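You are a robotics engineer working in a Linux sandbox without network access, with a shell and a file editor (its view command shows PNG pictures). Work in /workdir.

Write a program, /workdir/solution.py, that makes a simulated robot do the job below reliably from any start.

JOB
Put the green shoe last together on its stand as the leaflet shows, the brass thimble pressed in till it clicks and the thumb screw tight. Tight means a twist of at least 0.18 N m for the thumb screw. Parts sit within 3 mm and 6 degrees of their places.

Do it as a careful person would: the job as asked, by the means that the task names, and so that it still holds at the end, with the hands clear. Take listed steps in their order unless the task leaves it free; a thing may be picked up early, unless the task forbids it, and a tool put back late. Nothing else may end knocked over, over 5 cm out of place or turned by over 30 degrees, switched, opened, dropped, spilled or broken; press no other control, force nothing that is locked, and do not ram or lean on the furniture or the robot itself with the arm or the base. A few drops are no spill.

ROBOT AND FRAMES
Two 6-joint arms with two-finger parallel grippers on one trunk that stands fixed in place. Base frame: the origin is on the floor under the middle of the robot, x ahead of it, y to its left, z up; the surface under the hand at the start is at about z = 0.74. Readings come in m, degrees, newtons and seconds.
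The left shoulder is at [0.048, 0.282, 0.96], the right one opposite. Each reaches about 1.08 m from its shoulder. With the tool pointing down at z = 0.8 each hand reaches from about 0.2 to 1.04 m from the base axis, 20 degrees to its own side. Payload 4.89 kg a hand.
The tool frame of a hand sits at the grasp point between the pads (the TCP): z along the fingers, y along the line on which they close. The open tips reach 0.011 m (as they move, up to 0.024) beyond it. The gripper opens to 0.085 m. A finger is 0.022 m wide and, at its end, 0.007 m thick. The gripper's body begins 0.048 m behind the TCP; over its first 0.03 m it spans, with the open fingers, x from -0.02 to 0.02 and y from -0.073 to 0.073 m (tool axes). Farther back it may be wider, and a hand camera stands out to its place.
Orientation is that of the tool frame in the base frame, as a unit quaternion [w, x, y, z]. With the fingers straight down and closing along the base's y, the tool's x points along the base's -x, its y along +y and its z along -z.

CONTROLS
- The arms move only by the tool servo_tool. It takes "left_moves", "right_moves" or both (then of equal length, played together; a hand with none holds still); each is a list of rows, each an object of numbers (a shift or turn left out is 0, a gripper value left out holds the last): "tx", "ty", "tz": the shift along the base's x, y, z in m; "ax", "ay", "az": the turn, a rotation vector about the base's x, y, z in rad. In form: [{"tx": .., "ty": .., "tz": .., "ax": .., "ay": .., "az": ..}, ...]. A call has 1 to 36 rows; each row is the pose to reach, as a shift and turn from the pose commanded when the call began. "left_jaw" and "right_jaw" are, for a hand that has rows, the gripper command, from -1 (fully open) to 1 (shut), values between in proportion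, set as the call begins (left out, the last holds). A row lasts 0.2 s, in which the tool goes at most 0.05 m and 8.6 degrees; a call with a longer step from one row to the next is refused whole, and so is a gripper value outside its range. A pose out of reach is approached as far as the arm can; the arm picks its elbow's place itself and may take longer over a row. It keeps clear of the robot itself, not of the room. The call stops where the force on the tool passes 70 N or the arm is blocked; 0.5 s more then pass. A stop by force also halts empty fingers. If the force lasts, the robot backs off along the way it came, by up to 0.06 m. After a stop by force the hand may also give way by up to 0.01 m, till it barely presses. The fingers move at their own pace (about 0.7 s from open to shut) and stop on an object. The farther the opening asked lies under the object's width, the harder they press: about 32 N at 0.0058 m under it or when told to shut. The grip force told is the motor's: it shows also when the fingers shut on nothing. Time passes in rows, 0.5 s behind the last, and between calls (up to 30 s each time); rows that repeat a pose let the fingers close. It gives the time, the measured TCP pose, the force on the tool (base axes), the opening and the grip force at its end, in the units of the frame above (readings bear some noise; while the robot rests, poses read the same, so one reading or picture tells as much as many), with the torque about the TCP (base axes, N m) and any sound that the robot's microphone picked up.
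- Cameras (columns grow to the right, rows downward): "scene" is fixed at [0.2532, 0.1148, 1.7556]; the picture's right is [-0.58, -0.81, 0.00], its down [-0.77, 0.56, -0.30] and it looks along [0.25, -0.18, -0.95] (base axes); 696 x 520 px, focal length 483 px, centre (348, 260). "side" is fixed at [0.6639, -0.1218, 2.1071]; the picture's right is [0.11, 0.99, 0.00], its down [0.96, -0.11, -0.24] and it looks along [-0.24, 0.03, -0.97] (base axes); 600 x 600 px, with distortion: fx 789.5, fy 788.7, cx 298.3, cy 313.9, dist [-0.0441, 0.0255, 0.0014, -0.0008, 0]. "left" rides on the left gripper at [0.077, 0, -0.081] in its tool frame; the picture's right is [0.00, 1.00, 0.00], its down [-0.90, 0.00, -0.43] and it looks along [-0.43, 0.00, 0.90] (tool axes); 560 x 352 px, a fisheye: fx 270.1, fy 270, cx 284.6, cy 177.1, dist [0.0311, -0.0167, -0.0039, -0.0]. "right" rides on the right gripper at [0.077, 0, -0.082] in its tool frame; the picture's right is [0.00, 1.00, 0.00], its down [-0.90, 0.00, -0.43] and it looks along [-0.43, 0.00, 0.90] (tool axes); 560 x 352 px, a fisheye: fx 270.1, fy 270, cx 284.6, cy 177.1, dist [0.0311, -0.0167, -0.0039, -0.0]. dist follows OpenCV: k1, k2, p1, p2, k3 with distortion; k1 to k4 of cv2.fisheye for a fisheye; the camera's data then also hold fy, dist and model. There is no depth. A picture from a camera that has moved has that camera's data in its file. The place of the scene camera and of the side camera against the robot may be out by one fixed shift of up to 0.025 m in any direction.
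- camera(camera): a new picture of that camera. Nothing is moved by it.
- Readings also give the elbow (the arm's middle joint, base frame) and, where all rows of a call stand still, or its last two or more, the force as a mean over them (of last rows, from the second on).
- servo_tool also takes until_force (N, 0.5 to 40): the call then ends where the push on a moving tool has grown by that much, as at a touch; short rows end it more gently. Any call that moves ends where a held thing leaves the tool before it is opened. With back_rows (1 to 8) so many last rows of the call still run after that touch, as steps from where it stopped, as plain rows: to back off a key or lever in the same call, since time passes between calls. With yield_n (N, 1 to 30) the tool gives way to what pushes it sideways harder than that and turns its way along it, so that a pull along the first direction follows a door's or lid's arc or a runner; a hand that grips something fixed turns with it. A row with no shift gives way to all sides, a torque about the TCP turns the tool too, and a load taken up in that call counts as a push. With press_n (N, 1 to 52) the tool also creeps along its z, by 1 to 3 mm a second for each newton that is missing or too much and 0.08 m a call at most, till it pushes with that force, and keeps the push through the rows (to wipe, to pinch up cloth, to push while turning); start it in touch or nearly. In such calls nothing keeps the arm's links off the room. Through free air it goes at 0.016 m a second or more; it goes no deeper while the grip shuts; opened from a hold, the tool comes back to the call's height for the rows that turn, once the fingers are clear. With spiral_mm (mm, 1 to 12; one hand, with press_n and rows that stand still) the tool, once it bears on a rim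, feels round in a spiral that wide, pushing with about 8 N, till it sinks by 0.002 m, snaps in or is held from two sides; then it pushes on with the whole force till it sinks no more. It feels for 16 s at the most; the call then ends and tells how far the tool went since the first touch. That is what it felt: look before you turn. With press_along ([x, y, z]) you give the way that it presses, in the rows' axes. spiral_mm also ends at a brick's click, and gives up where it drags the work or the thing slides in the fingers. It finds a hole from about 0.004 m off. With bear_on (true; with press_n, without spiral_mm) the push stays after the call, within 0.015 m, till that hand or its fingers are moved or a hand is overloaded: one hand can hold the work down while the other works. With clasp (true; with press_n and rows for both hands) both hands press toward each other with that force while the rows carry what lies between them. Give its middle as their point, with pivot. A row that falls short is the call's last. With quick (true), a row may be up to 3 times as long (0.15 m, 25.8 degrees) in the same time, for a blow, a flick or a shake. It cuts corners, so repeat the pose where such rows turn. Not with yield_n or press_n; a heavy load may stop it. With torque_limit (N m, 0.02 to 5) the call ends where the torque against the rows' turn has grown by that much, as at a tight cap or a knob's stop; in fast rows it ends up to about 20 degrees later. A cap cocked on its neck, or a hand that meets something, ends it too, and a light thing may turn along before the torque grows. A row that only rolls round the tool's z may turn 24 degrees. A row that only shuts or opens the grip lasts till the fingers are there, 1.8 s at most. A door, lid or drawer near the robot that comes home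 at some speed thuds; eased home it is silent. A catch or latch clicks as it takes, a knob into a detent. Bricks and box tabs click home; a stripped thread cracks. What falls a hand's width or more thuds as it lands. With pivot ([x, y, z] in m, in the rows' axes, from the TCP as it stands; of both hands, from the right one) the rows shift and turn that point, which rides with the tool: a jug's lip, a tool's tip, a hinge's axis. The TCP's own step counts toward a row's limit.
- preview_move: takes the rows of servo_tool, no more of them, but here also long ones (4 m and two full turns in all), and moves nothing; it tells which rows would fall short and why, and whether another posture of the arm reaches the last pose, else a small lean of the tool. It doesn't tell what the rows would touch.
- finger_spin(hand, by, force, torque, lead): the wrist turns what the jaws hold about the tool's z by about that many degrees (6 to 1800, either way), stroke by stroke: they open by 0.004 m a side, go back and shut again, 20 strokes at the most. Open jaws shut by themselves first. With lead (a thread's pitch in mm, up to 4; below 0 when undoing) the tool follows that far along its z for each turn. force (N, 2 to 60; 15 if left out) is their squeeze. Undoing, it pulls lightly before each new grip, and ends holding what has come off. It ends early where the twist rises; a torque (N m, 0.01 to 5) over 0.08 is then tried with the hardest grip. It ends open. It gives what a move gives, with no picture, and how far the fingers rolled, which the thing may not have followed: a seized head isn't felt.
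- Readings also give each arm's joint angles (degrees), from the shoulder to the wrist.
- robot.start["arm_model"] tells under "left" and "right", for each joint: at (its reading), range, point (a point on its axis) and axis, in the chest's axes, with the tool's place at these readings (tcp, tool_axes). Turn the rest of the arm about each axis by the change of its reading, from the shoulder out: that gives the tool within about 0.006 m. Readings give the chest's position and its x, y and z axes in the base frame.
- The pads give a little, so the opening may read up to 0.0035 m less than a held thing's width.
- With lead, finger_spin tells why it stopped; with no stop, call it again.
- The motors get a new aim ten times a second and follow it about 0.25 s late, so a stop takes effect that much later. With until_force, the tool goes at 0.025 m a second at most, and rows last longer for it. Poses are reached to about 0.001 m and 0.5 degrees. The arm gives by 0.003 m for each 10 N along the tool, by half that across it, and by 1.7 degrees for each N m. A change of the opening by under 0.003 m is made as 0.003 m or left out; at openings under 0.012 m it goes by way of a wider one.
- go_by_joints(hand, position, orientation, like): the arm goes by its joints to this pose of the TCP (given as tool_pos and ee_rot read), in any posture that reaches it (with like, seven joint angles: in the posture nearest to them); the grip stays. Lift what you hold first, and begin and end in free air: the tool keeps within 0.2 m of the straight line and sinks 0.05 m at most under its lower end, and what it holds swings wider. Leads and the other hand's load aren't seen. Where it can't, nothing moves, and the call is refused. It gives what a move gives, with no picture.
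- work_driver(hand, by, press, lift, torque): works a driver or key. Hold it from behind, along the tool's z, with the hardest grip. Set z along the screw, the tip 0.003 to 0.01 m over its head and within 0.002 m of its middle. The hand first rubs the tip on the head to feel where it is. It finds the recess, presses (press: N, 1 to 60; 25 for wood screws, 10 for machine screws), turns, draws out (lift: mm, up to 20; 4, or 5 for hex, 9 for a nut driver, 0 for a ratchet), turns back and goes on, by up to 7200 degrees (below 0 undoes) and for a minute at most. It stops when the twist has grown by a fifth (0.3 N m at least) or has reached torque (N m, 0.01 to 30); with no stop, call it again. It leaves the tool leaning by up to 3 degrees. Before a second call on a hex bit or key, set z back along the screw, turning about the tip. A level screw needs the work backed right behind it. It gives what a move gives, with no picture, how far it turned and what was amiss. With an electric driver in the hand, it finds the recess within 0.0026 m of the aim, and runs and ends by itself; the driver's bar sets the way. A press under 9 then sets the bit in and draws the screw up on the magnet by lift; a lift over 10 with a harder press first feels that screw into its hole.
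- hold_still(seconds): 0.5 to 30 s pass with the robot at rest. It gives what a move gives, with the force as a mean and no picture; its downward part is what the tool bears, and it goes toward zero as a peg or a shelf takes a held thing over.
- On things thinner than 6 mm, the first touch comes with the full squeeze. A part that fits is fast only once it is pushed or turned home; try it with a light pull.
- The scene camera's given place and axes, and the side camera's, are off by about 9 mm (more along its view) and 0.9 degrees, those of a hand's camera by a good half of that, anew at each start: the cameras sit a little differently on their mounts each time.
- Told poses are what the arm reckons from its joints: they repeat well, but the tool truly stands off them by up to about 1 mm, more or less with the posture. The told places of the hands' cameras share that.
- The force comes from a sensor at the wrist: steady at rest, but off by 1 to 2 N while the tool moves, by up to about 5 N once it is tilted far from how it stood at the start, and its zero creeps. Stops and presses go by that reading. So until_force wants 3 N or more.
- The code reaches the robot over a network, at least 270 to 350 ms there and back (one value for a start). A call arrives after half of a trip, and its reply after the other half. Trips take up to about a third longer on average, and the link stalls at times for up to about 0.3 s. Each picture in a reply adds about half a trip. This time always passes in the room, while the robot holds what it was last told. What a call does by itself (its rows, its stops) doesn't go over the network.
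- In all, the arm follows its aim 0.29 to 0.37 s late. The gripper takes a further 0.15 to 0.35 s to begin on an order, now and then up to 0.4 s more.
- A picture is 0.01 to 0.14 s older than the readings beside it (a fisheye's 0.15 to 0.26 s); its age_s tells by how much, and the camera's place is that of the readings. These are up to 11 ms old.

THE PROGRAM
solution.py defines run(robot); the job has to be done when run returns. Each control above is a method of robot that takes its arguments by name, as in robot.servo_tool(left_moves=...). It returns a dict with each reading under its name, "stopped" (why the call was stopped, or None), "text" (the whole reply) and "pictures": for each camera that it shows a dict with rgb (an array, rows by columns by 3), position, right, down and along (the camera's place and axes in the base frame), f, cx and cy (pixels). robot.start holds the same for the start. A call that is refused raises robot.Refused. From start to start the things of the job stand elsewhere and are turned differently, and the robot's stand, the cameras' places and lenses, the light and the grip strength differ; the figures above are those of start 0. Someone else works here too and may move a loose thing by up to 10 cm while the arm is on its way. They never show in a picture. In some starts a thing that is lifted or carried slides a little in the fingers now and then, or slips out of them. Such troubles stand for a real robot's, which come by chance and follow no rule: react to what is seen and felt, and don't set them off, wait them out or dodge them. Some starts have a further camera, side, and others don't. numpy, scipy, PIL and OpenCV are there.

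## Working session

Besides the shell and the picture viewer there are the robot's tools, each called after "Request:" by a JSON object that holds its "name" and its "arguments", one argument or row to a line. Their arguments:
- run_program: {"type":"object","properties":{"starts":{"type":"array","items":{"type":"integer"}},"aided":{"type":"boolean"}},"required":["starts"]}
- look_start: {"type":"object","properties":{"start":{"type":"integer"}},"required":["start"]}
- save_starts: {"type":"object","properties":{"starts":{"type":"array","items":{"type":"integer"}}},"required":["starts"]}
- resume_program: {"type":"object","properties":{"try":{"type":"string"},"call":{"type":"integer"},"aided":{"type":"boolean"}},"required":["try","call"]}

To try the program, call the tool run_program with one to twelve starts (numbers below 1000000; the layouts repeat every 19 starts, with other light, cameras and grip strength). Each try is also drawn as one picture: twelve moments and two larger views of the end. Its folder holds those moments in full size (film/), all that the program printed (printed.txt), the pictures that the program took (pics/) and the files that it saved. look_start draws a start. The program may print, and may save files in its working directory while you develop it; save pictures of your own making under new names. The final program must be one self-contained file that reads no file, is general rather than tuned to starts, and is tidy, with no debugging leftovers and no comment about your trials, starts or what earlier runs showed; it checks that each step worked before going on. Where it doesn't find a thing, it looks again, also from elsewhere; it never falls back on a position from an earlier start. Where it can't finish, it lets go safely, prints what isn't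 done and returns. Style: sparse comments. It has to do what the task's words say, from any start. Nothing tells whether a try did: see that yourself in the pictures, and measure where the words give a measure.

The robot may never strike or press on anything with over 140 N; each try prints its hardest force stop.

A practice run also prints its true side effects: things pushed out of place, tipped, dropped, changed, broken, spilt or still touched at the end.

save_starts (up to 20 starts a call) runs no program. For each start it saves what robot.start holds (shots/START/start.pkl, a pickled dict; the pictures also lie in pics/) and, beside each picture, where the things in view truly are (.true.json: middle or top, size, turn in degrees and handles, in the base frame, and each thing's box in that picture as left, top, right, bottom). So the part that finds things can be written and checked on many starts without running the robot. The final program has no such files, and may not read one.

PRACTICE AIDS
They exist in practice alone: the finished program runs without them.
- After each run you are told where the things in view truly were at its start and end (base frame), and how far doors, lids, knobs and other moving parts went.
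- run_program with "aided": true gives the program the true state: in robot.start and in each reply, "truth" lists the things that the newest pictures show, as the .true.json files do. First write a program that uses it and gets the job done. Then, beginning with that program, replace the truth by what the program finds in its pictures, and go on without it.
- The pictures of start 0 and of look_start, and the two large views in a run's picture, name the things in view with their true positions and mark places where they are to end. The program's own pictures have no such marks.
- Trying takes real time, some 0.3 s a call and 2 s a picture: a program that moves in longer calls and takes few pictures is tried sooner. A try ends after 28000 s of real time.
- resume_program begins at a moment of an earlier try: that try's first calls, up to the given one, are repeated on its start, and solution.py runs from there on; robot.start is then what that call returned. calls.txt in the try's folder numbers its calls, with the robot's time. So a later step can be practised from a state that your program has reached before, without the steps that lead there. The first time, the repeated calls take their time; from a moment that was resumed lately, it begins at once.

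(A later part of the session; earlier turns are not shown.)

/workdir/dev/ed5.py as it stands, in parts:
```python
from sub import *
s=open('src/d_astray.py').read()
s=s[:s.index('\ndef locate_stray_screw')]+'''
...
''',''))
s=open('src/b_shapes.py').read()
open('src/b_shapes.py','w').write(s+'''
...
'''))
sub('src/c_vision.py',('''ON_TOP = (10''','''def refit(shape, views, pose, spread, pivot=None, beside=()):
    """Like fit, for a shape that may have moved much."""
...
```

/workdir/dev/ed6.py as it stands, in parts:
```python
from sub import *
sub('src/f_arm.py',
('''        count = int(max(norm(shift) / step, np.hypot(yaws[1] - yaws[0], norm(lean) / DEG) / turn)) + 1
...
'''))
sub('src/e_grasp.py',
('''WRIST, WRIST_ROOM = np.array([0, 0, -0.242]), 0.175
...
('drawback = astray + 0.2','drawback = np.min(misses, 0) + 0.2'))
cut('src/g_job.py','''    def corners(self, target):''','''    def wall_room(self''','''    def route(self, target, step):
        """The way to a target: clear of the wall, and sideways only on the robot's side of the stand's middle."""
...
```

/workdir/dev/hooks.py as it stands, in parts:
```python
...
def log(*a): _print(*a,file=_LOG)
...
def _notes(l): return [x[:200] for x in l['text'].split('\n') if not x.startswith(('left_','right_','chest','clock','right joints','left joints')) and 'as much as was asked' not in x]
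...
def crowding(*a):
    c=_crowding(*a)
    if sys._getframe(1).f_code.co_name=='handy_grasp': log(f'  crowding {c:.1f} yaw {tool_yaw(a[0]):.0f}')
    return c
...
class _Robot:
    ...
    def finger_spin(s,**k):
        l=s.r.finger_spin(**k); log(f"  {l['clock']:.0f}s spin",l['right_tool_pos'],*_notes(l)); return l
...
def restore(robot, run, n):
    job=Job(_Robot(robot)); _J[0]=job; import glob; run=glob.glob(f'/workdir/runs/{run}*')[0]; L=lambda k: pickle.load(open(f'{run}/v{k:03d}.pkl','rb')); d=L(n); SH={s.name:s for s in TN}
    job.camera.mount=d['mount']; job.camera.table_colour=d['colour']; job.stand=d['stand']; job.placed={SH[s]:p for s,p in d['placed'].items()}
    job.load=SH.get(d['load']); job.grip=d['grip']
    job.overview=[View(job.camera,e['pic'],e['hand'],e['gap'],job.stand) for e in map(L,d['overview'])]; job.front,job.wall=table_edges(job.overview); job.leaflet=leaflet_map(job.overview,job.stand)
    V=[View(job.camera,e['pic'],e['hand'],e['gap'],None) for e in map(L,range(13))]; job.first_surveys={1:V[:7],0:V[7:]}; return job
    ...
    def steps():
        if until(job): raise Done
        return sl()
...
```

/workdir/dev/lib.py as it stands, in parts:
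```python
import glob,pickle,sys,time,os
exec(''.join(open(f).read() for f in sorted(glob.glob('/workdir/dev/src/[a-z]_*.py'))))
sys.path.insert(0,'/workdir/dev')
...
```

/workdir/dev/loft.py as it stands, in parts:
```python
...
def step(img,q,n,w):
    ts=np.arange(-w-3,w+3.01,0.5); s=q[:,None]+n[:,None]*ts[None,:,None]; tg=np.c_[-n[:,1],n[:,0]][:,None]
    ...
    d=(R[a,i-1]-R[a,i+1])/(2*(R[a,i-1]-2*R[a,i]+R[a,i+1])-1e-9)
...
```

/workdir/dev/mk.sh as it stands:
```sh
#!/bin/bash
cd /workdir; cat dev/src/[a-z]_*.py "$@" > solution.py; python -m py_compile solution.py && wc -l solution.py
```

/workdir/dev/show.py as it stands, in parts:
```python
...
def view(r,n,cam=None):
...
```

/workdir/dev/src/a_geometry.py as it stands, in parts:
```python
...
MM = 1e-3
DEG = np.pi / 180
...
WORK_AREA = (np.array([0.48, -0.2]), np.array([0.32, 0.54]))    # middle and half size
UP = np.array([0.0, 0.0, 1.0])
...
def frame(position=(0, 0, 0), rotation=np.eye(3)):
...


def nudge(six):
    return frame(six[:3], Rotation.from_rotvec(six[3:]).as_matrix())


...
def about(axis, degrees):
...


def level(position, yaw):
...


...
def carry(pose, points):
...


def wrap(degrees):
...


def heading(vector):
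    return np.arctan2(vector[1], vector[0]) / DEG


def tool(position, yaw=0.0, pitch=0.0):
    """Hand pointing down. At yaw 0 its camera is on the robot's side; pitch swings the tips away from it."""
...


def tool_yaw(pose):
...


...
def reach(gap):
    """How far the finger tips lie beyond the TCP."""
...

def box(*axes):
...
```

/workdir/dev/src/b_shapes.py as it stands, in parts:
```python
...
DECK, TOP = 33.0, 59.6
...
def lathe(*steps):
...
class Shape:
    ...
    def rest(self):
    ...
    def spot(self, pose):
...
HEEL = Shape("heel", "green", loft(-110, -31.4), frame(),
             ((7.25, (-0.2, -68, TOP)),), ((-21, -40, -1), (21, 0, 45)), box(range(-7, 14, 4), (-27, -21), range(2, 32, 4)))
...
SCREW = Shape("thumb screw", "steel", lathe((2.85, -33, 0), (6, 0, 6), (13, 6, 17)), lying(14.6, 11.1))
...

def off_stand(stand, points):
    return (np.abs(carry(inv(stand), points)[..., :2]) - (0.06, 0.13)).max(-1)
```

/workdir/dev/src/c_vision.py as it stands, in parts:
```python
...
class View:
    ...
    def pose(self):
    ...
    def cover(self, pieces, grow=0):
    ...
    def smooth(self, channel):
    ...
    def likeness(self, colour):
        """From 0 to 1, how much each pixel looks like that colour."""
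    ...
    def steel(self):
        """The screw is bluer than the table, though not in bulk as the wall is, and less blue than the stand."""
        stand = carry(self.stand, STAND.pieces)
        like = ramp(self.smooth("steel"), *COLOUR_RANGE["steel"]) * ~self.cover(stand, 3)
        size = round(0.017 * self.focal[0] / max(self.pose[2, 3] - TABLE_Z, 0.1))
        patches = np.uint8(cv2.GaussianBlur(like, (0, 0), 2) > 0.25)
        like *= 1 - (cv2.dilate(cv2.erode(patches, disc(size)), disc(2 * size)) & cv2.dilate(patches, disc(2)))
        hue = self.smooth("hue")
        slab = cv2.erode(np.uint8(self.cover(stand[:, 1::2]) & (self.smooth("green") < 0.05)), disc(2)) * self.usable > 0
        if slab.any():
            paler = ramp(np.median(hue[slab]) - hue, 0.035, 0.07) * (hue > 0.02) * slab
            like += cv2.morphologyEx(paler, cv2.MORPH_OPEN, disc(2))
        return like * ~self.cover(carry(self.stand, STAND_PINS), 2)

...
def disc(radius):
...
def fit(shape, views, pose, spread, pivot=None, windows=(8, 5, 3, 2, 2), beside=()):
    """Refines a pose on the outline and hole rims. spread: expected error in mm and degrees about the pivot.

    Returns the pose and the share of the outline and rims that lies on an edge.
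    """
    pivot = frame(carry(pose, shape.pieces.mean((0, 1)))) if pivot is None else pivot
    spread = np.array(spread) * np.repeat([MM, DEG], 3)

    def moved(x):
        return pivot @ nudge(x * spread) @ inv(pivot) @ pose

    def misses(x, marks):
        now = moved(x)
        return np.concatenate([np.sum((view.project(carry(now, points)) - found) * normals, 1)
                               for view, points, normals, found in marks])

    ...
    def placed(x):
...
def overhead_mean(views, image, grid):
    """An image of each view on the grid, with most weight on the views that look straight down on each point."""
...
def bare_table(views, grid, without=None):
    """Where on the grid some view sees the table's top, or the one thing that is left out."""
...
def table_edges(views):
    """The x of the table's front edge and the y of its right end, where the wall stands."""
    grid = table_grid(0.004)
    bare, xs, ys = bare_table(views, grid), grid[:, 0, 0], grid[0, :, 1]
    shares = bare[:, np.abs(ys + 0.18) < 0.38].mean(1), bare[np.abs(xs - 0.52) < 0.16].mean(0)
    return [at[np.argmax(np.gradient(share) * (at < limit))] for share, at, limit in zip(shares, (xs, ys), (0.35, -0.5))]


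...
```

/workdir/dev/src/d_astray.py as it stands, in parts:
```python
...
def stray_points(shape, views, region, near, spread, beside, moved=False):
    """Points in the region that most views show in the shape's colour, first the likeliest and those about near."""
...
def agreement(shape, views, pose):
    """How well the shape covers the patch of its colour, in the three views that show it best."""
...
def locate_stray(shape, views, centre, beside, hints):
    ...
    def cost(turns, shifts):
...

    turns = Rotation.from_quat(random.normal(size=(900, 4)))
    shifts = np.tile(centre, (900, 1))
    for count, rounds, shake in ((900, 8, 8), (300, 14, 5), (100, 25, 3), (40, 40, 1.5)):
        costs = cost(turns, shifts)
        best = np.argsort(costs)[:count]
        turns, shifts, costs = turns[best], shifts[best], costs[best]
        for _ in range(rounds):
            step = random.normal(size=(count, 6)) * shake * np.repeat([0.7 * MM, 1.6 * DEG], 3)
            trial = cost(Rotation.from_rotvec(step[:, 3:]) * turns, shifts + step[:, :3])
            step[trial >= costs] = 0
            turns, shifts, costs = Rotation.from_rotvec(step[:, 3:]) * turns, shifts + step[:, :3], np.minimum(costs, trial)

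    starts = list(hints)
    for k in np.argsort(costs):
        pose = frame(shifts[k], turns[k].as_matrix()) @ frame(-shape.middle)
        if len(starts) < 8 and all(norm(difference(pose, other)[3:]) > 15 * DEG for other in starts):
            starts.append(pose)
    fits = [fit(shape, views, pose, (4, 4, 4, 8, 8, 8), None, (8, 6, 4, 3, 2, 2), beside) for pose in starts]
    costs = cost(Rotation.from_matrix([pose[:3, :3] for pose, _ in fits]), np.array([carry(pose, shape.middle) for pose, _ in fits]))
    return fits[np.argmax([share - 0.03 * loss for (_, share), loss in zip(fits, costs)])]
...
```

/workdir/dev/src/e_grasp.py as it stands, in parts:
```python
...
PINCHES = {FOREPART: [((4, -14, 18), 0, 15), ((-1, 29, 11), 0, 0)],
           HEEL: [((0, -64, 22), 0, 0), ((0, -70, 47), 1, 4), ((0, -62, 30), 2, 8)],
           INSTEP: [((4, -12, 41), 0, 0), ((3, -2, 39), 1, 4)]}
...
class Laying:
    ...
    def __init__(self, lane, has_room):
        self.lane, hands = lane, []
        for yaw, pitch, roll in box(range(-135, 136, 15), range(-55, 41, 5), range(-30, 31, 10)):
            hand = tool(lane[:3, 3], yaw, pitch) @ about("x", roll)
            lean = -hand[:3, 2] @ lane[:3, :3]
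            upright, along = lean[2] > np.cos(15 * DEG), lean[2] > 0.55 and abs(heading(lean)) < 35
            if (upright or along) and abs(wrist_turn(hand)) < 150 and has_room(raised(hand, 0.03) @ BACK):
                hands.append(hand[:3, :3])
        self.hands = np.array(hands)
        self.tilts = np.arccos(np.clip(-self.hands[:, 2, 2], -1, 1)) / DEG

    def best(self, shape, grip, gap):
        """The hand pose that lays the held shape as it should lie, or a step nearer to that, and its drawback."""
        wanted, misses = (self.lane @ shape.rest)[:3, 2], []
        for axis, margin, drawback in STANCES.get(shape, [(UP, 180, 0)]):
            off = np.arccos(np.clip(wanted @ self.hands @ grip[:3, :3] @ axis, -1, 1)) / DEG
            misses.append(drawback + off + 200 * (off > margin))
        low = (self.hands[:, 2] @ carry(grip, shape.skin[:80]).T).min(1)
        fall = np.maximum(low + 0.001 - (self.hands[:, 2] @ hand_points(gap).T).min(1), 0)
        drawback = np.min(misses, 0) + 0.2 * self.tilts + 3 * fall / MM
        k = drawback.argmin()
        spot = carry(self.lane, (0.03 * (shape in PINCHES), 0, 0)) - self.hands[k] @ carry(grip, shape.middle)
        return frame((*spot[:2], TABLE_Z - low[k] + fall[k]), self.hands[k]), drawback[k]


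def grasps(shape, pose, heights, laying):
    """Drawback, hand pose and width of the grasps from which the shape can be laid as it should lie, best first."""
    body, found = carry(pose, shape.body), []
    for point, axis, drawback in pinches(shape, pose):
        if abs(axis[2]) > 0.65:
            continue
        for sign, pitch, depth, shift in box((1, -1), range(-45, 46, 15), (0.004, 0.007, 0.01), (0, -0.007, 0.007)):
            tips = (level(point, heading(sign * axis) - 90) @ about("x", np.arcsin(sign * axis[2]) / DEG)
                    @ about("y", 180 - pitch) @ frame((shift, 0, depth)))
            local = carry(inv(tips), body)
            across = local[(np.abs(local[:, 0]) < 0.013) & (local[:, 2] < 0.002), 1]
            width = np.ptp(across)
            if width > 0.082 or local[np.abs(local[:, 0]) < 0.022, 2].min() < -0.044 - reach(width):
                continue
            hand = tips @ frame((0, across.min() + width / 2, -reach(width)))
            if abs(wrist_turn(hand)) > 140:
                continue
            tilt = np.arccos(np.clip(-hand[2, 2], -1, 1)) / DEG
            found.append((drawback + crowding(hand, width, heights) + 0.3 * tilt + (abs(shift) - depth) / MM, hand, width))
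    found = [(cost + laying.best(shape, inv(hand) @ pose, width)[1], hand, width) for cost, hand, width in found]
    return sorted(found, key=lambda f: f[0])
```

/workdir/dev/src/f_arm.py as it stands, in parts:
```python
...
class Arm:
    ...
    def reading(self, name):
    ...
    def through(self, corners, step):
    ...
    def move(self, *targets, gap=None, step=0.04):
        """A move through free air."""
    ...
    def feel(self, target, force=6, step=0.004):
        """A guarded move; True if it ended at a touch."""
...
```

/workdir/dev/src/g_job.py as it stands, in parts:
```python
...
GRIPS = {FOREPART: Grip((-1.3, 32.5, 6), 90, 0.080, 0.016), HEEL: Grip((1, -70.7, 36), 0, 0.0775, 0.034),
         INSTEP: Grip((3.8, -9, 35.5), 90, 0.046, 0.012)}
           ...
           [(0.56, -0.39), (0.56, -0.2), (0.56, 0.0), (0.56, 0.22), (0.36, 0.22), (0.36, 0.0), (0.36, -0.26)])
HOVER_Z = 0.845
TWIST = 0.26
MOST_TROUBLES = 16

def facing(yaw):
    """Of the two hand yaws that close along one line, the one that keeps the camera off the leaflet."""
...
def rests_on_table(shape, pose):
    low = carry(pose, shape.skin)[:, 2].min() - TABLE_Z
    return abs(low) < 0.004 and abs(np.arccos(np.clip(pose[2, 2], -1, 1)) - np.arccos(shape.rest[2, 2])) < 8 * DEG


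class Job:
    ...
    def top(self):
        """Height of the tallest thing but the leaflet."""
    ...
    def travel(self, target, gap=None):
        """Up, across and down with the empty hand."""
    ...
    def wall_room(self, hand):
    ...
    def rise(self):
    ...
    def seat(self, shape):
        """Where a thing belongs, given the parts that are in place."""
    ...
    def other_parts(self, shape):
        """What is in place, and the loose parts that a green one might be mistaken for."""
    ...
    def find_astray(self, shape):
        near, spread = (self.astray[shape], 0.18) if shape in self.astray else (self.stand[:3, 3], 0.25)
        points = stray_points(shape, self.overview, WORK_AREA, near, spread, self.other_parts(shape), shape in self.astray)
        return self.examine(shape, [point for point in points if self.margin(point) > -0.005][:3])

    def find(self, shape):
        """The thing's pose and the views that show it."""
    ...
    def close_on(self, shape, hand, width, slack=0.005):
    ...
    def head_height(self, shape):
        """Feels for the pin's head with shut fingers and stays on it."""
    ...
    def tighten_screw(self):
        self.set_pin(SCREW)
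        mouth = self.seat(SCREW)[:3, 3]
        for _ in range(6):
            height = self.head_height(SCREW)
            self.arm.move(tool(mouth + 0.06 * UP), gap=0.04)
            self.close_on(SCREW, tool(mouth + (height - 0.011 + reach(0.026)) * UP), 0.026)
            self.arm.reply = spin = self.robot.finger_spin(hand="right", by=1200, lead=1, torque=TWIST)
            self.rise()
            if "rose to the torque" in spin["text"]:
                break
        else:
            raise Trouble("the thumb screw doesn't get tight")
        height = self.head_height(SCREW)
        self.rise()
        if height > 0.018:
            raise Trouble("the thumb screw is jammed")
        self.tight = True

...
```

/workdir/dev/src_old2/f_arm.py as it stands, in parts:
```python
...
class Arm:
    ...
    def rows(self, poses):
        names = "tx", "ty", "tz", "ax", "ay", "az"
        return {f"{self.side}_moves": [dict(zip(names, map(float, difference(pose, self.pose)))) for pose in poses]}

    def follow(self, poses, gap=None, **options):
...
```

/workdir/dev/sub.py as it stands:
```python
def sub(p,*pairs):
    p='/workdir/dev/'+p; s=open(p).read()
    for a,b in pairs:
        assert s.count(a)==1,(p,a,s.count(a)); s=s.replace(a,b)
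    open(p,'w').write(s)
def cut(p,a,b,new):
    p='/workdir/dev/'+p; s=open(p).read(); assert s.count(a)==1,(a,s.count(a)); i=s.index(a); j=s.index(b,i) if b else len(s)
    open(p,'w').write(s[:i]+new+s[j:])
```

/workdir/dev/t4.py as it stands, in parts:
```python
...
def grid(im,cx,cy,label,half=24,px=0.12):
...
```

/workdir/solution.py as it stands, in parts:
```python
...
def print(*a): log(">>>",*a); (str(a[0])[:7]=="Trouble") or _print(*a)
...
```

Request:
{"name": "resume_program", "arguments": {
  "try": "033_start92",
  "call": 280,
  "aided": true
}}

```text
start 92: the program ran to its end; ended at 882 s after 44 calls; force stops 0; side effects: none; picture: runs/036_start92/film.png
truly, at the start (base frame, m): last stand middle [0.45, -0.103, 0.757], turned -176.0 degrees; last forepart middle [0.465, -0.474, 0.762], turned -138.0 degrees; last heel middle [0.306, -0.01, 0.77], turned -62.0 degrees; instep block middle [0.578, 0.009, 0.753], turned 61.0 degrees; last thimble middle [0.412, 0.064, 0.749], turned 117.0 degrees; thumb screw middle [0.557, -0.155, 0.749], turned -168.0 degrees; toe cap middle [0.532, 0.18, 0.757], turned -90.0 degrees; side panel middle [0.457, 0.224, 0.757], turned 90.0 degrees; leaflet middle [0.734, -0.19, 0.873], turned -90.0 degrees; side panel middle [0.457, 0.136, 0.757], turned -90.0 degrees; overlay board middle [0.445, 0.18, 0.748], turned -90.0 degrees; leaflet middle [0.734, 0.42, 0.873], turned -90.0 degrees; eyestay middle [0.4, 0.18, 0.757], turned 0.0 degrees; eyestay middle [0.35, 0.18, 0.757], turned 0.0 degrees; stitching pallet middle [0.44, 0.42, 0.752], turned -90.0 degrees; clamp button middle [0.28, 0.36, 0.746], turned -90.0 degrees
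truly, at the end (base frame, m): last stand middle [0.45, -0.103, 0.757], turned -176.0 degrees; last forepart middle [0.455, -0.144, 0.78], turned -176.0 degrees; last heel middle [0.446, -0.038, 0.788], turned -176.0 degrees; instep block middle [0.449, -0.102, 0.804], turned -176.0 degrees; last thimble middle [0.446, -0.035, 0.81], turned 87.0 degrees; thumb screw middle [0.447, -0.096, 0.809], turned 119.0 degrees; parts block middle [0.33, -0.19, 0.761], turned -90.0 degrees; side panel middle [0.457, 0.136, 0.757], turned -90.0 degrees; leaflet middle [0.734, -0.19, 0.873], turned -90.0 degrees; eyestay middle [0.4, 0.18, 0.757], turned 0.0 degrees; overlay board middle [0.445, 0.18, 0.748], turned -90.0 degrees; toe cap middle [0.532, 0.18, 0.757], turned -90.0 degrees; eyestay middle [0.35, 0.18, 0.757], turned 0.0 degrees; mesh vamp middle [0.44, 0.67, 0.759], turned -90.0 degrees; vamp rest middle [0.435, 0.67, 0.748], turned -90.0 degrees; stitching pallet middle [0.44, 0.42, 0.752], turned -90.0 degrees
```

```bash
cd /workdir/dev && cat ../runs/036*/log.txt | cut -c1-160
```

```text
  edges [ 0.22 -0.74]
  827s head_height<g [4] ok=False off=[-0.3  0.  10.5] z=0.8572 F=[0.8, 1.1, 0.7] gap=0.0 
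  head_height -> 0.0145
  834s close_on [] ok=True off=[ 0.2 -0.5 -0.5] z=0.8458 F=[0.3, 0.9, 0.0] gap=0.026 
start [116.0, -176.0] [-0.12, 0.05, 0.01] 24.5
turn -1.3 [115.0, -177.0] [-0.15, 0.0, 0.15]
turn -2.5 [114.0, -177.0] [-0.13, 0.16, 0.15]
turn -4.2 [114.0, -177.0] [-0.06, 0.05, 0.19]
turn -5.5 [113.0, -177.0] [-0.06, 0.06, 0.16]
turn -7.1 [113.0, -178.0] [0.01, 0.06, 0.16]
turn -8.7 [112.0, -178.0] [0.12, 0.03, 0.14]
turn -10.0 [112.0, -178.0] [-0.06, 0.11, 0.16]
turn -11.6 [112.0, -178.0] [-0.15, 0.14, 0.15]
turn -13.1 [112.0, -178.0] [-0.14, 0.15, 0.16]
turn -12.2 [112.0, -177.0] [-0.07, 0.05, -0.06]
turn -10.9 [113.0, -177.0] [-0.04, 0.15, -0.1]
turn -9.1 [115.0, -176.0] [-0.13, 0.19, -0.1]
turn -7.6 [115.0, -176.0] [-0.12, 0.14, -0.12]
turn -6.2 [116.0, -176.0] [-0.08, 0.1, -0.11]
turn -4.7 [117.0, -176.0] [-0.12, 0.02, -0.11]
turn -3.3 [117.0, -176.0] [0.0, 0.1, -0.09]
turn -1.8 [118.0, -176.0] [-0.07, 0.11, -0.09]
turn -0.3 [119.0, -176.0] [-0.17, 0.1, -0.08]
```

```bash
cd /workdir/dev && cat > r13.py <<'EOF'
def run(robot):
    job=restore(robot,'033_start92',58); a=job.arm
    def yaw():
        t={t['name']:t for t in robot.camera(camera='right')['truth']}; return [t[n]['yaw'] if n in t else None for n in ('thumb screw','instep block')], t['thumb screw']['centre']
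    job.placed[SCREW]=job.seat(SCREW); mouth=job.seat(SCREW)[:3,3]; h=job.head_height(SCREW); a.move(tool(mouth+0.06*UP),gap=0.04)
    log([t for t in robot.camera(camera='right')['truth'] if t['name']=='thumb screw'])
    for tq in (0.12,0.16,0.19,0.22,0.26,0.3,0.36,0.45):
        a.move(tool(mouth+0.06*UP),gap=0.04); b=yaw()
        job.close_on(SCREW,tool(mouth+(h-0.011+reach(0.026))*UP),0.026)
        a.reply=r=robot.finger_spin(hand='right',by=90,lead=1,torque=tq); job.rise(); log('TQ',tq,b,yaw(),_notes(r))
EOF
./mk.sh dev/hooks.py dev/r13.py
```

```text
1698 solution.py
```

Request:
{"name": "resume_program", "arguments": {
  "try": "033_start92",
  "call": 280,
  "aided": true
}}

```text
start 92: the program ran to its end; ended at 1018 s after 60 calls; force stops 0; side effects: none; picture: runs/037_start92/film.png
truly, at the start (base frame, m): last stand middle [0.45, -0.103, 0.757], turned -176.0 degrees; last forepart middle [0.465, -0.474, 0.762], turned -138.0 degrees; last heel middle [0.306, -0.01, 0.77], turned -62.0 degrees; instep block middle [0.578, 0.009, 0.753], turned 61.0 degrees; last thimble middle [0.412, 0.064, 0.749], turned 117.0 degrees; thumb screw middle [0.557, -0.155, 0.749], turned -168.0 degrees; toe cap middle [0.532, 0.18, 0.757], turned -90.0 degrees; side panel middle [0.457, 0.224, 0.757], turned 90.0 degrees; leaflet middle [0.734, -0.19, 0.873], turned -90.0 degrees; side panel middle [0.457, 0.136, 0.757], turned -90.0 degrees; overlay board middle [0.445, 0.18, 0.748], turned -90.0 degrees; leaflet middle [0.734, 0.42, 0.873], turned -90.0 degrees; eyestay middle [0.4, 0.18, 0.757], turned 0.0 degrees; eyestay middle [0.35, 0.18, 0.757], turned 0.0 degrees; stitching pallet middle [0.44, 0.42, 0.752], turned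 -90.0 degrees; clamp button middle [0.28, 0.36, 0.746], turned -90.0 degrees
truly, at the end (base frame, m): last stand middle [0.45, -0.103, 0.757], turned -176.0 degrees; last forepart middle [0.456, -0.143, 0.78], turned -179.0 degrees; last heel middle [0.451, -0.039, 0.788], turned -178.0 degrees; instep block middle [0.451, -0.101, 0.804], turned -179.0 degrees; last thimble middle [0.451, -0.036, 0.81], turned 85.0 degrees; thumb screw middle [0.45, -0.096, 0.809], turned 109.0 degrees; parts block middle [0.33, -0.19, 0.761], turned -90.0 degrees; side panel middle [0.457, 0.136, 0.757], turned -90.0 degrees; leaflet middle [0.734, -0.19, 0.873], turned -90.0 degrees; eyestay middle [0.4, 0.18, 0.757], turned 0.0 degrees; overlay board middle [0.445, 0.18, 0.748], turned -90.0 degrees; toe cap middle [0.532, 0.18, 0.757], turned -90.0 degrees; eyestay middle [0.35, 0.18, 0.757], turned 0.0 degrees; mesh vamp middle [0.44, 0.67, 0.759], turned -90.0 degrees; vamp rest middle [0.435, 0.67, 0.748], turned -90.0 degrees; stitching pallet middle [0.44, 0.42, 0.752], turned -90.0 degrees
```

```bash
cd /workdir/dev && grep -v close_on ../runs/037*/log.txt | cut -c1-420
```

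```text
  edges [ 0.22 -0.74]
  827s head_height<g [4] ok=False off=[ 0.   0.  10.5] z=0.8572 F=[1.2, 1.5, 0.6] gap=0.0 
  head_height -> 0.0145
[{'name': 'thumb screw', 'centre': [0.447, -0.096, 0.809], 'size': [0.026, 0.026, 0.05], 'yaw': 116.0, 'tilt': 0, 'foot_top_z': [0.784, 0.834]}]
TQ 0.12 ([116.0, -176.0], [0.447, -0.096, 0.809]) ([116.0, -176.0], [0.448, -0.096, 0.809]) ['fingers rolled: 1.0', 'strokes: 2', 'stopped: the twist at the wrist rose to the torque asked for']
TQ 0.16 ([116.0, -176.0], [0.448, -0.096, 0.809]) ([116.0, -177.0], [0.449, -0.096, 0.809]) ['fingers rolled: 1.0', 'strokes: 2', 'stopped: the twist at the wrist rose to the torque asked for']
TQ 0.19 ([116.0, -177.0], [0.449, -0.096, 0.809]) ([116.0, -178.0], [0.45, -0.097, 0.809]) ['fingers rolled: 1.0', 'strokes: 2', 'stopped: the twist at the wrist rose to the torque asked for']
TQ 0.22 ([116.0, -178.0], [0.45, -0.097, 0.809]) ([115.0, -178.0], [0.45, -0.096, 0.809]) ['fingers rolled: 18.0', 'strokes: 2', 'stopped: the twist at the wrist rose to the torque asked for']
TQ 0.26 ([115.0, -178.0], [0.45, -0.096, 0.809]) ([115.0, -178.0], [0.45, -0.097, 0.809]) ['fingers rolled: 20.0', 'strokes: 2', 'stopped: the twist at the wrist rose to the torque asked for']
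TQ 0.3 ([115.0, -178.0], [0.45, -0.097, 0.809]) ([113.0, -178.0], [0.45, -0.098, 0.809]) ['fingers rolled: 46.0', 'strokes: 2', 'stopped: the twist at the wrist rose to the torque asked for']
TQ 0.36 ([113.0, -178.0], [0.45, -0.098, 0.809]) ([111.0, -178.0], [0.45, -0.096, 0.809]) ['fingers rolled: 90.0', 'strokes: 2']
TQ 0.45 ([111.0, -178.0], [0.45, -0.096, 0.809]) ([109.0, -179.0], [0.45, -0.096, 0.809]) ['fingers rolled: 90.0', 'strokes: 2']
```

```bash
cd /workdir/dev && cat > /tmp/e5.py <<'EOF'
from sub import *
sub('src/g_job.py',
 ('TWIST = 0.26\n','TWISTS = (0.26, 0.26, 0.26, 0.26, 0.22, 0.22)     # lower in the end, in case the pads slide on the head\n'),
 ('''        for _ in range(6):
            height = self.head_height(SCREW)''','''        for twist in TWISTS:
            height = self.head_height(SCREW)'''),
 ('torque=TWIST)','torque=twist)'))
EOF
PYTHONPATH=. python /tmp/e5.py; cat > r14.py <<'EOF'
def run(robot):
    job=restore(robot,'033_start92',58); a=job.arm
    p=carry(job.stand,(0,0.15,-0.012)); q=carry(job.stand,(0,0.12,-0.012))
    job.travel(tool(p+(reach(0)+0.08)*UP),gap=0); a.move(tool(p+reach(0)*UP)); a.feel(tool(q+reach(0)*UP),25,0.002); log(a.reading('ft_force'),a.pose[:3,3],p,q)
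    a.move(tool(p+reach(0)*UP)); job.rise()
EOF
./mk.sh dev/hooks.py dev/r14.py
```

```text
1693 solution.py
```

Request:
{"name": "resume_program", "arguments": {
  "try": "033_start92",
  "call": 280
}}

```text
start 92: the program ran to its end; ended at 831 s after 5 calls; force stops 0; side effects: none; picture: runs/038_start92/film.png
truly, at the start (base frame, m): last stand middle [0.45, -0.103, 0.757], turned -176.0 degrees; last forepart middle [0.465, -0.474, 0.762], turned -138.0 degrees; last heel middle [0.306, -0.01, 0.77], turned -62.0 degrees; instep block middle [0.578, 0.009, 0.753], turned 61.0 degrees; last thimble middle [0.412, 0.064, 0.749], turned 117.0 degrees; thumb screw middle [0.557, -0.155, 0.749], turned -168.0 degrees; toe cap middle [0.532, 0.18, 0.757], turned -90.0 degrees; side panel middle [0.457, 0.224, 0.757], turned 90.0 degrees; leaflet middle [0.734, -0.19, 0.873], turned -90.0 degrees; side panel middle [0.457, 0.136, 0.757], turned -90.0 degrees; overlay board middle [0.445, 0.18, 0.748], turned -90.0 degrees; leaflet middle [0.734, 0.42, 0.873], turned -90.0 degrees; eyestay middle [0.4, 0.18, 0.757], turned 0.0 degrees; eyestay middle [0.35, 0.18, 0.757], turned 0.0 degrees; stitching pallet middle [0.44, 0.42, 0.752], turned -90.0 degrees; clamp button middle [0.28, 0.36, 0.746], turned -90.0 degrees
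truly, at the end (base frame, m): last stand middle [0.45, -0.103, 0.757], turned -176.0 degrees; last forepart middle [0.455, -0.143, 0.78], turned -176.0 degrees; last heel middle [0.445, -0.038, 0.788], turned -175.0 degrees; instep block middle [0.449, -0.102, 0.804], turned -176.0 degrees; last thimble middle [0.445, -0.035, 0.81], turned 88.0 degrees; thumb screw middle [0.447, -0.096, 0.809], turned 116.0 degrees; parts block middle [0.33, -0.19, 0.761], turned -90.0 degrees; leaflet middle [0.734, -0.19, 0.873], turned -90.0 degrees; mesh vamp middle [0.44, 0.67, 0.759], turned -90.0 degrees; vamp rest middle [0.435, 0.67, 0.748], turned -90.0 degrees; stitching pallet middle [0.44, 0.42, 0.752], turned -90.0 degrees; clamp button middle [0.28, 0.36, 0.746], turned -90.0 degrees; side panel middle [0.457, 0.136, 0.757], turned -90.0 degrees; leaflet middle [0.734, 0.42, 0.873], turned -90.0 degrees; side panel middle [0.457, 0.224, 0.757], turned 90.0 degrees
```

```bash
cd /workdir/dev && cat ../runs/038*/log.txt | cut -c1-220
```

```text
  edges [ 0.22 -0.74]
  827s  [25] ok=False off=[  2.  -22.   -0.4] z=0.7699 F=[1.0, -1.1, 0.0] gap=0.0 
[1.0, -1.1, 0.0] [ 0.46 -0.25  0.77] [ 0.46 -0.25  0.75] [ 0.46 -0.22  0.75]
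```

```bash
cd /workdir/dev && ./mk.sh && cd .. && awk 'length>120 {print FILENAME": "FNR": "length}' dev/src/*.py | wc -l; awk 'length>120 {print $0}' dev/src/*.py | cut -c1-150; python -m pyflakes solution.py 2>&1 | head; python - <<'EOF'
import ast,re
s=open('/workdir/solution.py').read(); t=ast.parse(s)
names=set()
for n in ast.walk(t):
    if isinstance(n,(ast.FunctionDef,ast.ClassDef)): names.add(n.name)
    if isinstance(n,ast.Name) and isinstance(n.ctx,ast.Store): names.add(n.id)
    if isinstance(n,ast.alias): names.add(n.asname or n.name)
    if isinstance(n,ast.arg): names.add(n.arg)
    if isinstance(n,ast.Attribute) and isinstance(n.ctx,ast.Store): names.add(n.attr)
print([n for n in names if len(re.findall(r'\b'+n+r'\b',s))<2])
EOF
```

```text
1576 solution.py
26
             ((7.25, (-0.2, -68, TOP)),), ((-21, -40, -1), (21, 0, 45)), box(range(-7, 14, 4), (-27, -21), range(2, 32, 4)))
UPENDED = Shape("thumb screw", "steel", lathe((2.85, -33, 0), (6, 0, 6), (13, 6, 7)), frame(0.017 * UP) @ about("y", 180))
        return local[..., :2] * (angle * np.polyval(self.lens, angle ** 2) / radius)[..., None] * self.focal + self.centre
        slab = cv2.erode(np.uint8(self.cover(stand[:, 1::2]) & (self.smooth("green") < 0.05)), disc(2)) * self.usable > 0
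        shadows = (eye + (piece - eye) * (centre[2] - eye[2]) / np.minimum(piece[:, 2:] - eye[2], -0.01) for piece in pieces)
    spread = np.r_[[20 * MM] * 2, 0.5 * MM, [0.2 * DEG] * 2, 10 * DEG, [8 * MM] * 3, [1 * DEG] * 3][:12 if calibrate else 6]
    like, bare = overhead_mean(views, lambda view: view.likeness(shape.colour), grid), overhead_mean(views, View.bare, grid)
    return [at[np.argmax(np.gradient(share) * (at < limit))] for share, at, limit in zip(shares, (xs, ys), (0.35, -0.5))]
    things = (cv2.morphologyEx(bare_table(views, grid), cv2.MORPH_OPEN, disc(1)) == 0) & (grid[..., 0] > stand[0, 3] + 0.07)
    return [np.r_[grid[i, j, :2], heights[np.argmax(layers, 0)[i, j]]] for i, j in sorted(peaks, key=lambda p: -score[tuple(p)])]
    """Finds a shape in any attitude near centre by climbing from many trial poses. Returns the pose and how sure it is."""
            turns, shifts, costs = Rotation.from_rotvec(step[:, 3:]) * turns, shifts + step[:, :3], np.minimum(costs, trial)
    costs = cost(Rotation.from_matrix([pose[:3, :3] for pose, _ in fits]), np.array([carry(pose, shape.middle) for pose, _ in fits]))
    return max(((pose, agreement(form, views, pose)) for form, pose in [(SCREW, pose), *poses]), key=lambda find: find[1])
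    """Height of whatever surrounds the shape; unknown things count as tall as the parts block, unless it lies on them."""
        return [(carry(pose, np.array(point) * MM), pose[:3, axis], drawback) for point, axis, drawback in PINCHES[shape]]
            found.append((drawback + crowding(hand, width, heights) + 0.3 * tilt + (abs(shift) - depth) / MM, hand, width))
        return {f"{self.side}_moves": [dict(zip(("tx", "ty", "tz", "ax", "ay", "az"), step)) for step in steps.tolist()]}
    return tool(carry(pose, np.array(grip.point) * MM) + reach(grip.width) * UP, facing(heading(pose[:3, 0]) + grip.turn) + flip)
    return tool((*shape.spot(pose)[:2], HOVER_Z), facing(shape.yaw(pose) + (GRIPS[shape].turn if shape in GRIPS else 0)))
        under = np.select([off_stand(self.stand, points) < 0.016, self.room(points) < 0.016], [self.top(), cluttered], bare)
        return [start, *(frame((0, max(-self.wall_room(pose), 0), 0)) @ pose for pose in self.arm.through(corners, step))]
            for yaw, pitch, along in ((0, 0, 0), (-80, -15, 0.04), (-80, 15, -0.04), (0, -20, 0), (80, 15, 0.04), (80, -15, -0.04)):
        return level((*base[:2, 3], self.stand[2, 3] + 0.0008), heading(base[:3, 0])) @ frame((0, 0.0003 * (shape is HEEL), 0))
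        points = stray_points(shape, self.overview, WORK_AREA, near, spread, self.other_parts(shape), shape in self.astray)
            home = tool((*home[:2, 3], hand[2, 3]), tool_yaw(hand) + wrap(shape.yaw(self.stand) - shape.yaw(self.placed[shape])))
python3.13: No module named pyflakes
['run']
```

```bash
cd /workdir/dev && cp -r src src_old6 && cat > /tmp/e6.py <<'EOF'
from sub import *
sub('src/b_shapes.py',
 ('''             ((7.25, (-0.2, -68, TOP)),), ((-21, -40, -1), (21, 0, 45)), box(range(-7, 14, 4), (-27, -21), range(2, 32, 4)))''',
  '''             ((7.25, (-0.2, -68, TOP)),), ((-21, -40, -1), (21, 0, 45)),
             box(range(-7, 14, 4), (-27, -21), range(2, 32, 4)))'''),
 ('''UPENDED = Shape("thumb screw", "steel", lathe((2.85, -33, 0), (6, 0, 6), (13, 6, 7)), frame(0.017 * UP) @ about("y", 180))''',
  '''UPENDED = Shape("thumb screw", "steel", lathe((2.85, -33, 0), (6, 0, 6), (13, 6, 7)),
                frame(0.017 * UP) @ about("y", 180))'''),
 ('''def off_stand(stand, points):
''','''def off_stand(stand, points):
    """How far points lie beside the stand; below 0 over it."""
'''))
sub('src/c_vision.py',
 ('''        return local[..., :2] * (angle * np.polyval(self.lens, angle ** 2) / radius)[..., None] * self.focal + self.centre
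''','''        scale = angle * np.polyval(self.lens, angle ** 2) / radius
        return local[..., :2] * scale[..., None] * self.focal + self.centre
'''),
 ('''        hue = self.smooth("hue")
        slab = cv2.erode(np.uint8(self.cover(stand[:, 1::2]) & (self.smooth("green") < 0.05)), disc(2)) * self.usable > 0
''','''        hue, top = self.smooth("hue"), self.cover(stand[:, 1::2]) & (self.smooth("green") < 0.05)
        slab = cv2.erode(np.uint8(top), disc(2)) * self.usable > 0
'''),
 ('''        shadows = (eye + (piece - eye) * (centre[2] - eye[2]) / np.minimum(piece[:, 2:] - eye[2], -0.01) for piece in pieces)
''','''        rays = (piece - eye for piece in pieces)
        shadows = (eye + ray * (centre[2] - eye[2]) / np.minimum(ray[:, 2:], -0.01) for ray in rays)
'''),
 ('''    spread = np.r_[[20 * MM] * 2, 0.5 * MM, [0.2 * DEG] * 2, 10 * DEG, [8 * MM] * 3, [1 * DEG] * 3][:12 if calibrate else 6]
''','''    spread = np.r_[in_si((20, 20, 0.5, 0.2, 0.2, 10)), in_si((8, 8, 8, 1, 1, 1)) if calibrate else []]
'''),
 ('''    spread = np.array(spread) * np.repeat([MM, DEG], 3)
''','''    spread = in_si(spread)
'''),
 ('''    like, bare = overhead_mean(views, lambda view: view.likeness(shape.colour), grid), overhead_mean(views, View.bare, grid)
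    size = norm(carry(shape.rest, shape.pieces)[..., :2], axis=2).max() / pitch
    like = like ** 2
''','''    like = overhead_mean(views, lambda view: view.likeness(shape.colour), grid) ** 2
    bare = overhead_mean(views, View.bare, grid)
    size = norm(carry(shape.rest, shape.pieces)[..., :2], axis=2).max() / pitch
'''),
 ('''    shares = bare[:, np.abs(ys + 0.18) < 0.38].mean(1), bare[np.abs(xs - 0.52) < 0.16].mean(0)
    return [at[np.argmax(np.gradient(share) * (at < limit))] for share, at, limit in zip(shares, (xs, ys), (0.35, -0.5))]
''','''    ahead = np.gradient(bare[:, np.abs(ys + 0.18) < 0.38].mean(1))
    leftward = np.gradient(bare[np.abs(xs - 0.52) < 0.16].mean(0))
    return xs[np.argmax(ahead * (xs < 0.35))], ys[np.argmax(leftward * (ys < -0.5))]
'''),
 ('''    things = (cv2.morphologyEx(bare_table(views, grid), cv2.MORPH_OPEN, disc(1)) == 0) & (grid[..., 0] > stand[0, 3] + 0.07)
''','''    bare = cv2.morphologyEx(bare_table(views, grid), cv2.MORPH_OPEN, disc(1))
    things = (bare == 0) & (grid[..., 0] > stand[0, 3] + 0.07)
'''))
sub('src/a_geometry.py',
 ('''def nudge(six):''','''def in_si(six):
    """Three shifts in mm and three turns in degrees, as metres and radians."""
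    return np.multiply(six, np.repeat([MM, DEG], 3))


def nudge(six):'''))
sub('src/d_astray.py',
 ('''    return [np.r_[grid[i, j, :2], heights[np.argmax(layers, 0)[i, j]]] for i, j in sorted(peaks, key=lambda p: -score[tuple(p)])]
''','''    grid[..., 2] = heights[np.argmax(layers, 0)]
    return [grid[i, j] for i, j in sorted(peaks, key=lambda p: -score[tuple(p)])]
'''),
 ('''    """Finds a shape in any attitude near centre by climbing from many trial poses. Returns the pose and how sure it is."""''',
  '''    """Finds a shape in any attitude near centre by climbing from many poses. Returns the pose and how sure it is."""'''),
 ('''            step = random.normal(size=(count, 6)) * shake * np.repeat([0.7 * MM, 1.6 * DEG], 3)
            trial = cost(Rotation.from_rotvec(step[:, 3:]) * turns, shifts + step[:, :3])
            step[trial >= costs] = 0
            turns, shifts, costs = Rotation.from_rotvec(step[:, 3:]) * turns, shifts + step[:, :3], np.minimum(costs, trial)
''','''            step = random.normal(size=(count, 6)) * shake * in_si((0.7, 0.7, 0.7, 1.6, 1.6, 1.6))
            stepped = cost(Rotation.from_rotvec(step[:, 3:]) * turns, shifts + step[:, :3])
            step[stepped >= costs] = 0
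            turns, shifts = Rotation.from_rotvec(step[:, 3:]) * turns, shifts + step[:, :3]
            costs = np.minimum(costs, stepped)
'''),
 ('''    costs = cost(Rotation.from_matrix([pose[:3, :3] for pose, _ in fits]), np.array([carry(pose, shape.middle) for pose, _ in fits]))
''','''    middles = np.array([pose for pose, _ in fits]) @ frame(shape.middle)
    costs = cost(Rotation.from_matrix(middles[:, :3, :3]), middles[:, :3, 3])
'''),
 ('''    return max(((pose, agreement(form, views, pose)) for form, pose in [(SCREW, pose), *poses]), key=lambda find: find[1])''',
  '''    finds = [(pose, agreement(form, views, pose)) for form, pose in [(SCREW, pose), *poses]]
    return max(finds, key=lambda find: find[1])'''))
sub('src/e_grasp.py',
 ('''    """Height of whatever surrounds the shape; unknown things count as tall as the parts block, unless it lies on them."""''',
  '''    """Height of what surrounds the shape. Unknown things count as tall as the parts block, unless it lies on them."""'''),
 ('''        return [(carry(pose, np.array(point) * MM), pose[:3, axis], drawback) for point, axis, drawback in PINCHES[shape]]''',
  '''        return [(carry(pose, np.array(at) * MM), pose[:3, axis], drawback) for at, axis, drawback in PINCHES[shape]]'''),
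 ('''            tilt = np.arccos(np.clip(-hand[2, 2], -1, 1)) / DEG
            found.append((drawback + crowding(hand, width, heights) + 0.3 * tilt + (abs(shift) - depth) / MM, hand, width))
    found = [(cost + laying.best(shape, inv(hand) @ pose, width)[1], hand, width) for cost, hand, width in found]
''','''            cost = drawback + 0.3 * degrees_off(-hand[2, 2]) + (abs(shift) - depth) / MM
            cost += crowding(hand, width, heights) + laying.best(shape, inv(hand) @ pose, width)[1]
            found.append((cost, hand, width))
'''),
 ('''np.arccos(np.clip(-self.hands[:, 2, 2], -1, 1)) / DEG''','degrees_off(-self.hands[:, 2, 2])'),
 ('''np.arccos(np.clip(wanted @ self.hands @ grip[:3, :3] @ axis, -1, 1)) / DEG''','degrees_off(wanted @ self.hands @ grip[:3, :3] @ axis)'))
sub('src/a_geometry.py',
 ('''def heading(vector):''','''def degrees_off(cosine):
    return np.arccos(np.clip(cosine, -1, 1)) / DEG


def heading(vector):'''))
sub('src/f_arm.py',
 ('''        return {f"{self.side}_moves": [dict(zip(("tx", "ty", "tz", "ax", "ay", "az"), step)) for step in steps.tolist()]}
''','''        names = "tx", "ty", "tz", "ax", "ay", "az"
        return {f"{self.side}_moves": [dict(zip(names, step)) for step in steps.tolist()]}
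'''))
sub('src/g_job.py',
 ('''    return tool(carry(pose, np.array(grip.point) * MM) + reach(grip.width) * UP, facing(heading(pose[:3, 0]) + grip.turn) + flip)
''','''    tips = carry(pose, np.array(grip.point) * MM)
    return tool(tips + reach(grip.width) * UP, facing(heading(pose[:3, 0]) + grip.turn) + flip)
'''),
 ('''    return tool((*shape.spot(pose)[:2], HOVER_Z), facing(shape.yaw(pose) + (GRIPS[shape].turn if shape in GRIPS else 0)))
''','''    turn = GRIPS[shape].turn if shape in GRIPS else 0
    return tool((*shape.spot(pose)[:2], HOVER_Z), facing(shape.yaw(pose) + turn))
'''),
 ('''abs(np.arccos(np.clip(pose[2, 2], -1, 1)) - np.arccos(shape.rest[2, 2])) < 8 * DEG''','abs(degrees_off(pose[2, 2]) - degrees_off(shape.rest[2, 2])) < 8'),
 ('''        under = np.select([off_stand(self.stand, points) < 0.016, self.room(points) < 0.016], [self.top(), cluttered], bare)
''','''        under = np.where(self.room(points) < 0.016, cluttered, bare)
        under[off_stand(self.stand, points) < 0.016] = self.top()
'''),
 ('''        return [start, *(frame((0, max(-self.wall_room(pose), 0), 0)) @ pose for pose in self.arm.through(corners, step))]
''','''        way = self.arm.through(corners, step)
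        return [start, *(frame((0, max(-self.wall_room(pose), 0), 0)) @ pose for pose in way)]
'''),
 ('''            for yaw, pitch, along in ((0, 0, 0), (-80, -15, 0.04), (-80, 15, -0.04), (0, -20, 0), (80, 15, 0.04), (80, -15, -0.04)):
''','''            for yaw, pitch, along in CALIBRATION_VIEWS:
'''),
 ('''HOVER_Z = 0.845
''','''CALIBRATION_VIEWS = [(0, 0, 0), (-80, -15, 0.04), (-80, 15, -0.04), (0, -20, 0), (80, 15, 0.04), (80, -15, -0.04)]
HOVER_Z = 0.845
'''),
 ('''        return level((*base[:2, 3], self.stand[2, 3] + 0.0008), heading(base[:3, 0])) @ frame((0, 0.0003 * (shape is HEEL), 0))
''','''        x, y, _ = carry(base, (0, 0.0003 * (shape is HEEL), 0))
        return level((x, y, self.stand[2, 3] + 0.0008), heading(base[:3, 0]))
'''),
 ('''        near, spread = (self.astray[shape], 0.18) if shape in self.astray else (self.stand[:3, 3], 0.25)
        points = stray_points(shape, self.overview, WORK_AREA, near, spread, self.other_parts(shape), shape in self.astray)
''','''        moved = shape in self.astray
        near, spread = (self.astray[shape], 0.18) if moved else (self.stand[:3, 3], 0.25)
        points = stray_points(shape, self.overview, WORK_AREA, near, spread, self.other_parts(shape), moved)
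'''),
 ('''            home = tool((*home[:2, 3], hand[2, 3]), tool_yaw(hand) + wrap(shape.yaw(self.stand) - shape.yaw(self.placed[shape])))
''','''            turn = wrap(shape.yaw(self.stand) - shape.yaw(self.placed[shape]))
            home = tool((*home[:2, 3], hand[2, 3]), tool_yaw(hand) + turn)
'''))
EOF
PYTHONPATH=. python /tmp/e6.py; cat > mk.sh <<'EOF'
#!/bin/bash
cd /workdir; python - "$@" <<'P'
import sys,glob
parts=[open(f).read().strip('\n') for f in sorted(glob.glob('dev/src/[a-z]_*.py'))+sys.argv[1:]]
open('solution.py','w').write('\n\n\n'.join(parts)+'\n')
P
python -m py_compile solution.py && wc -l solution.py
EOF
sed -i "s/exec(''.join/exec('\\\\n'.join/" lib.py; head -2 lib.py; ./mk.sh; awk 'length>120' ../solution.py; ./mk.sh dev/hooks.py
```

```text
import glob,pickle,sys,time,os
exec('\n'.join(open(f).read() for f in sorted(glob.glob('/workdir/dev/src/[a-z]_*.py'))))
1603 solution.py
1715 solution.py
```

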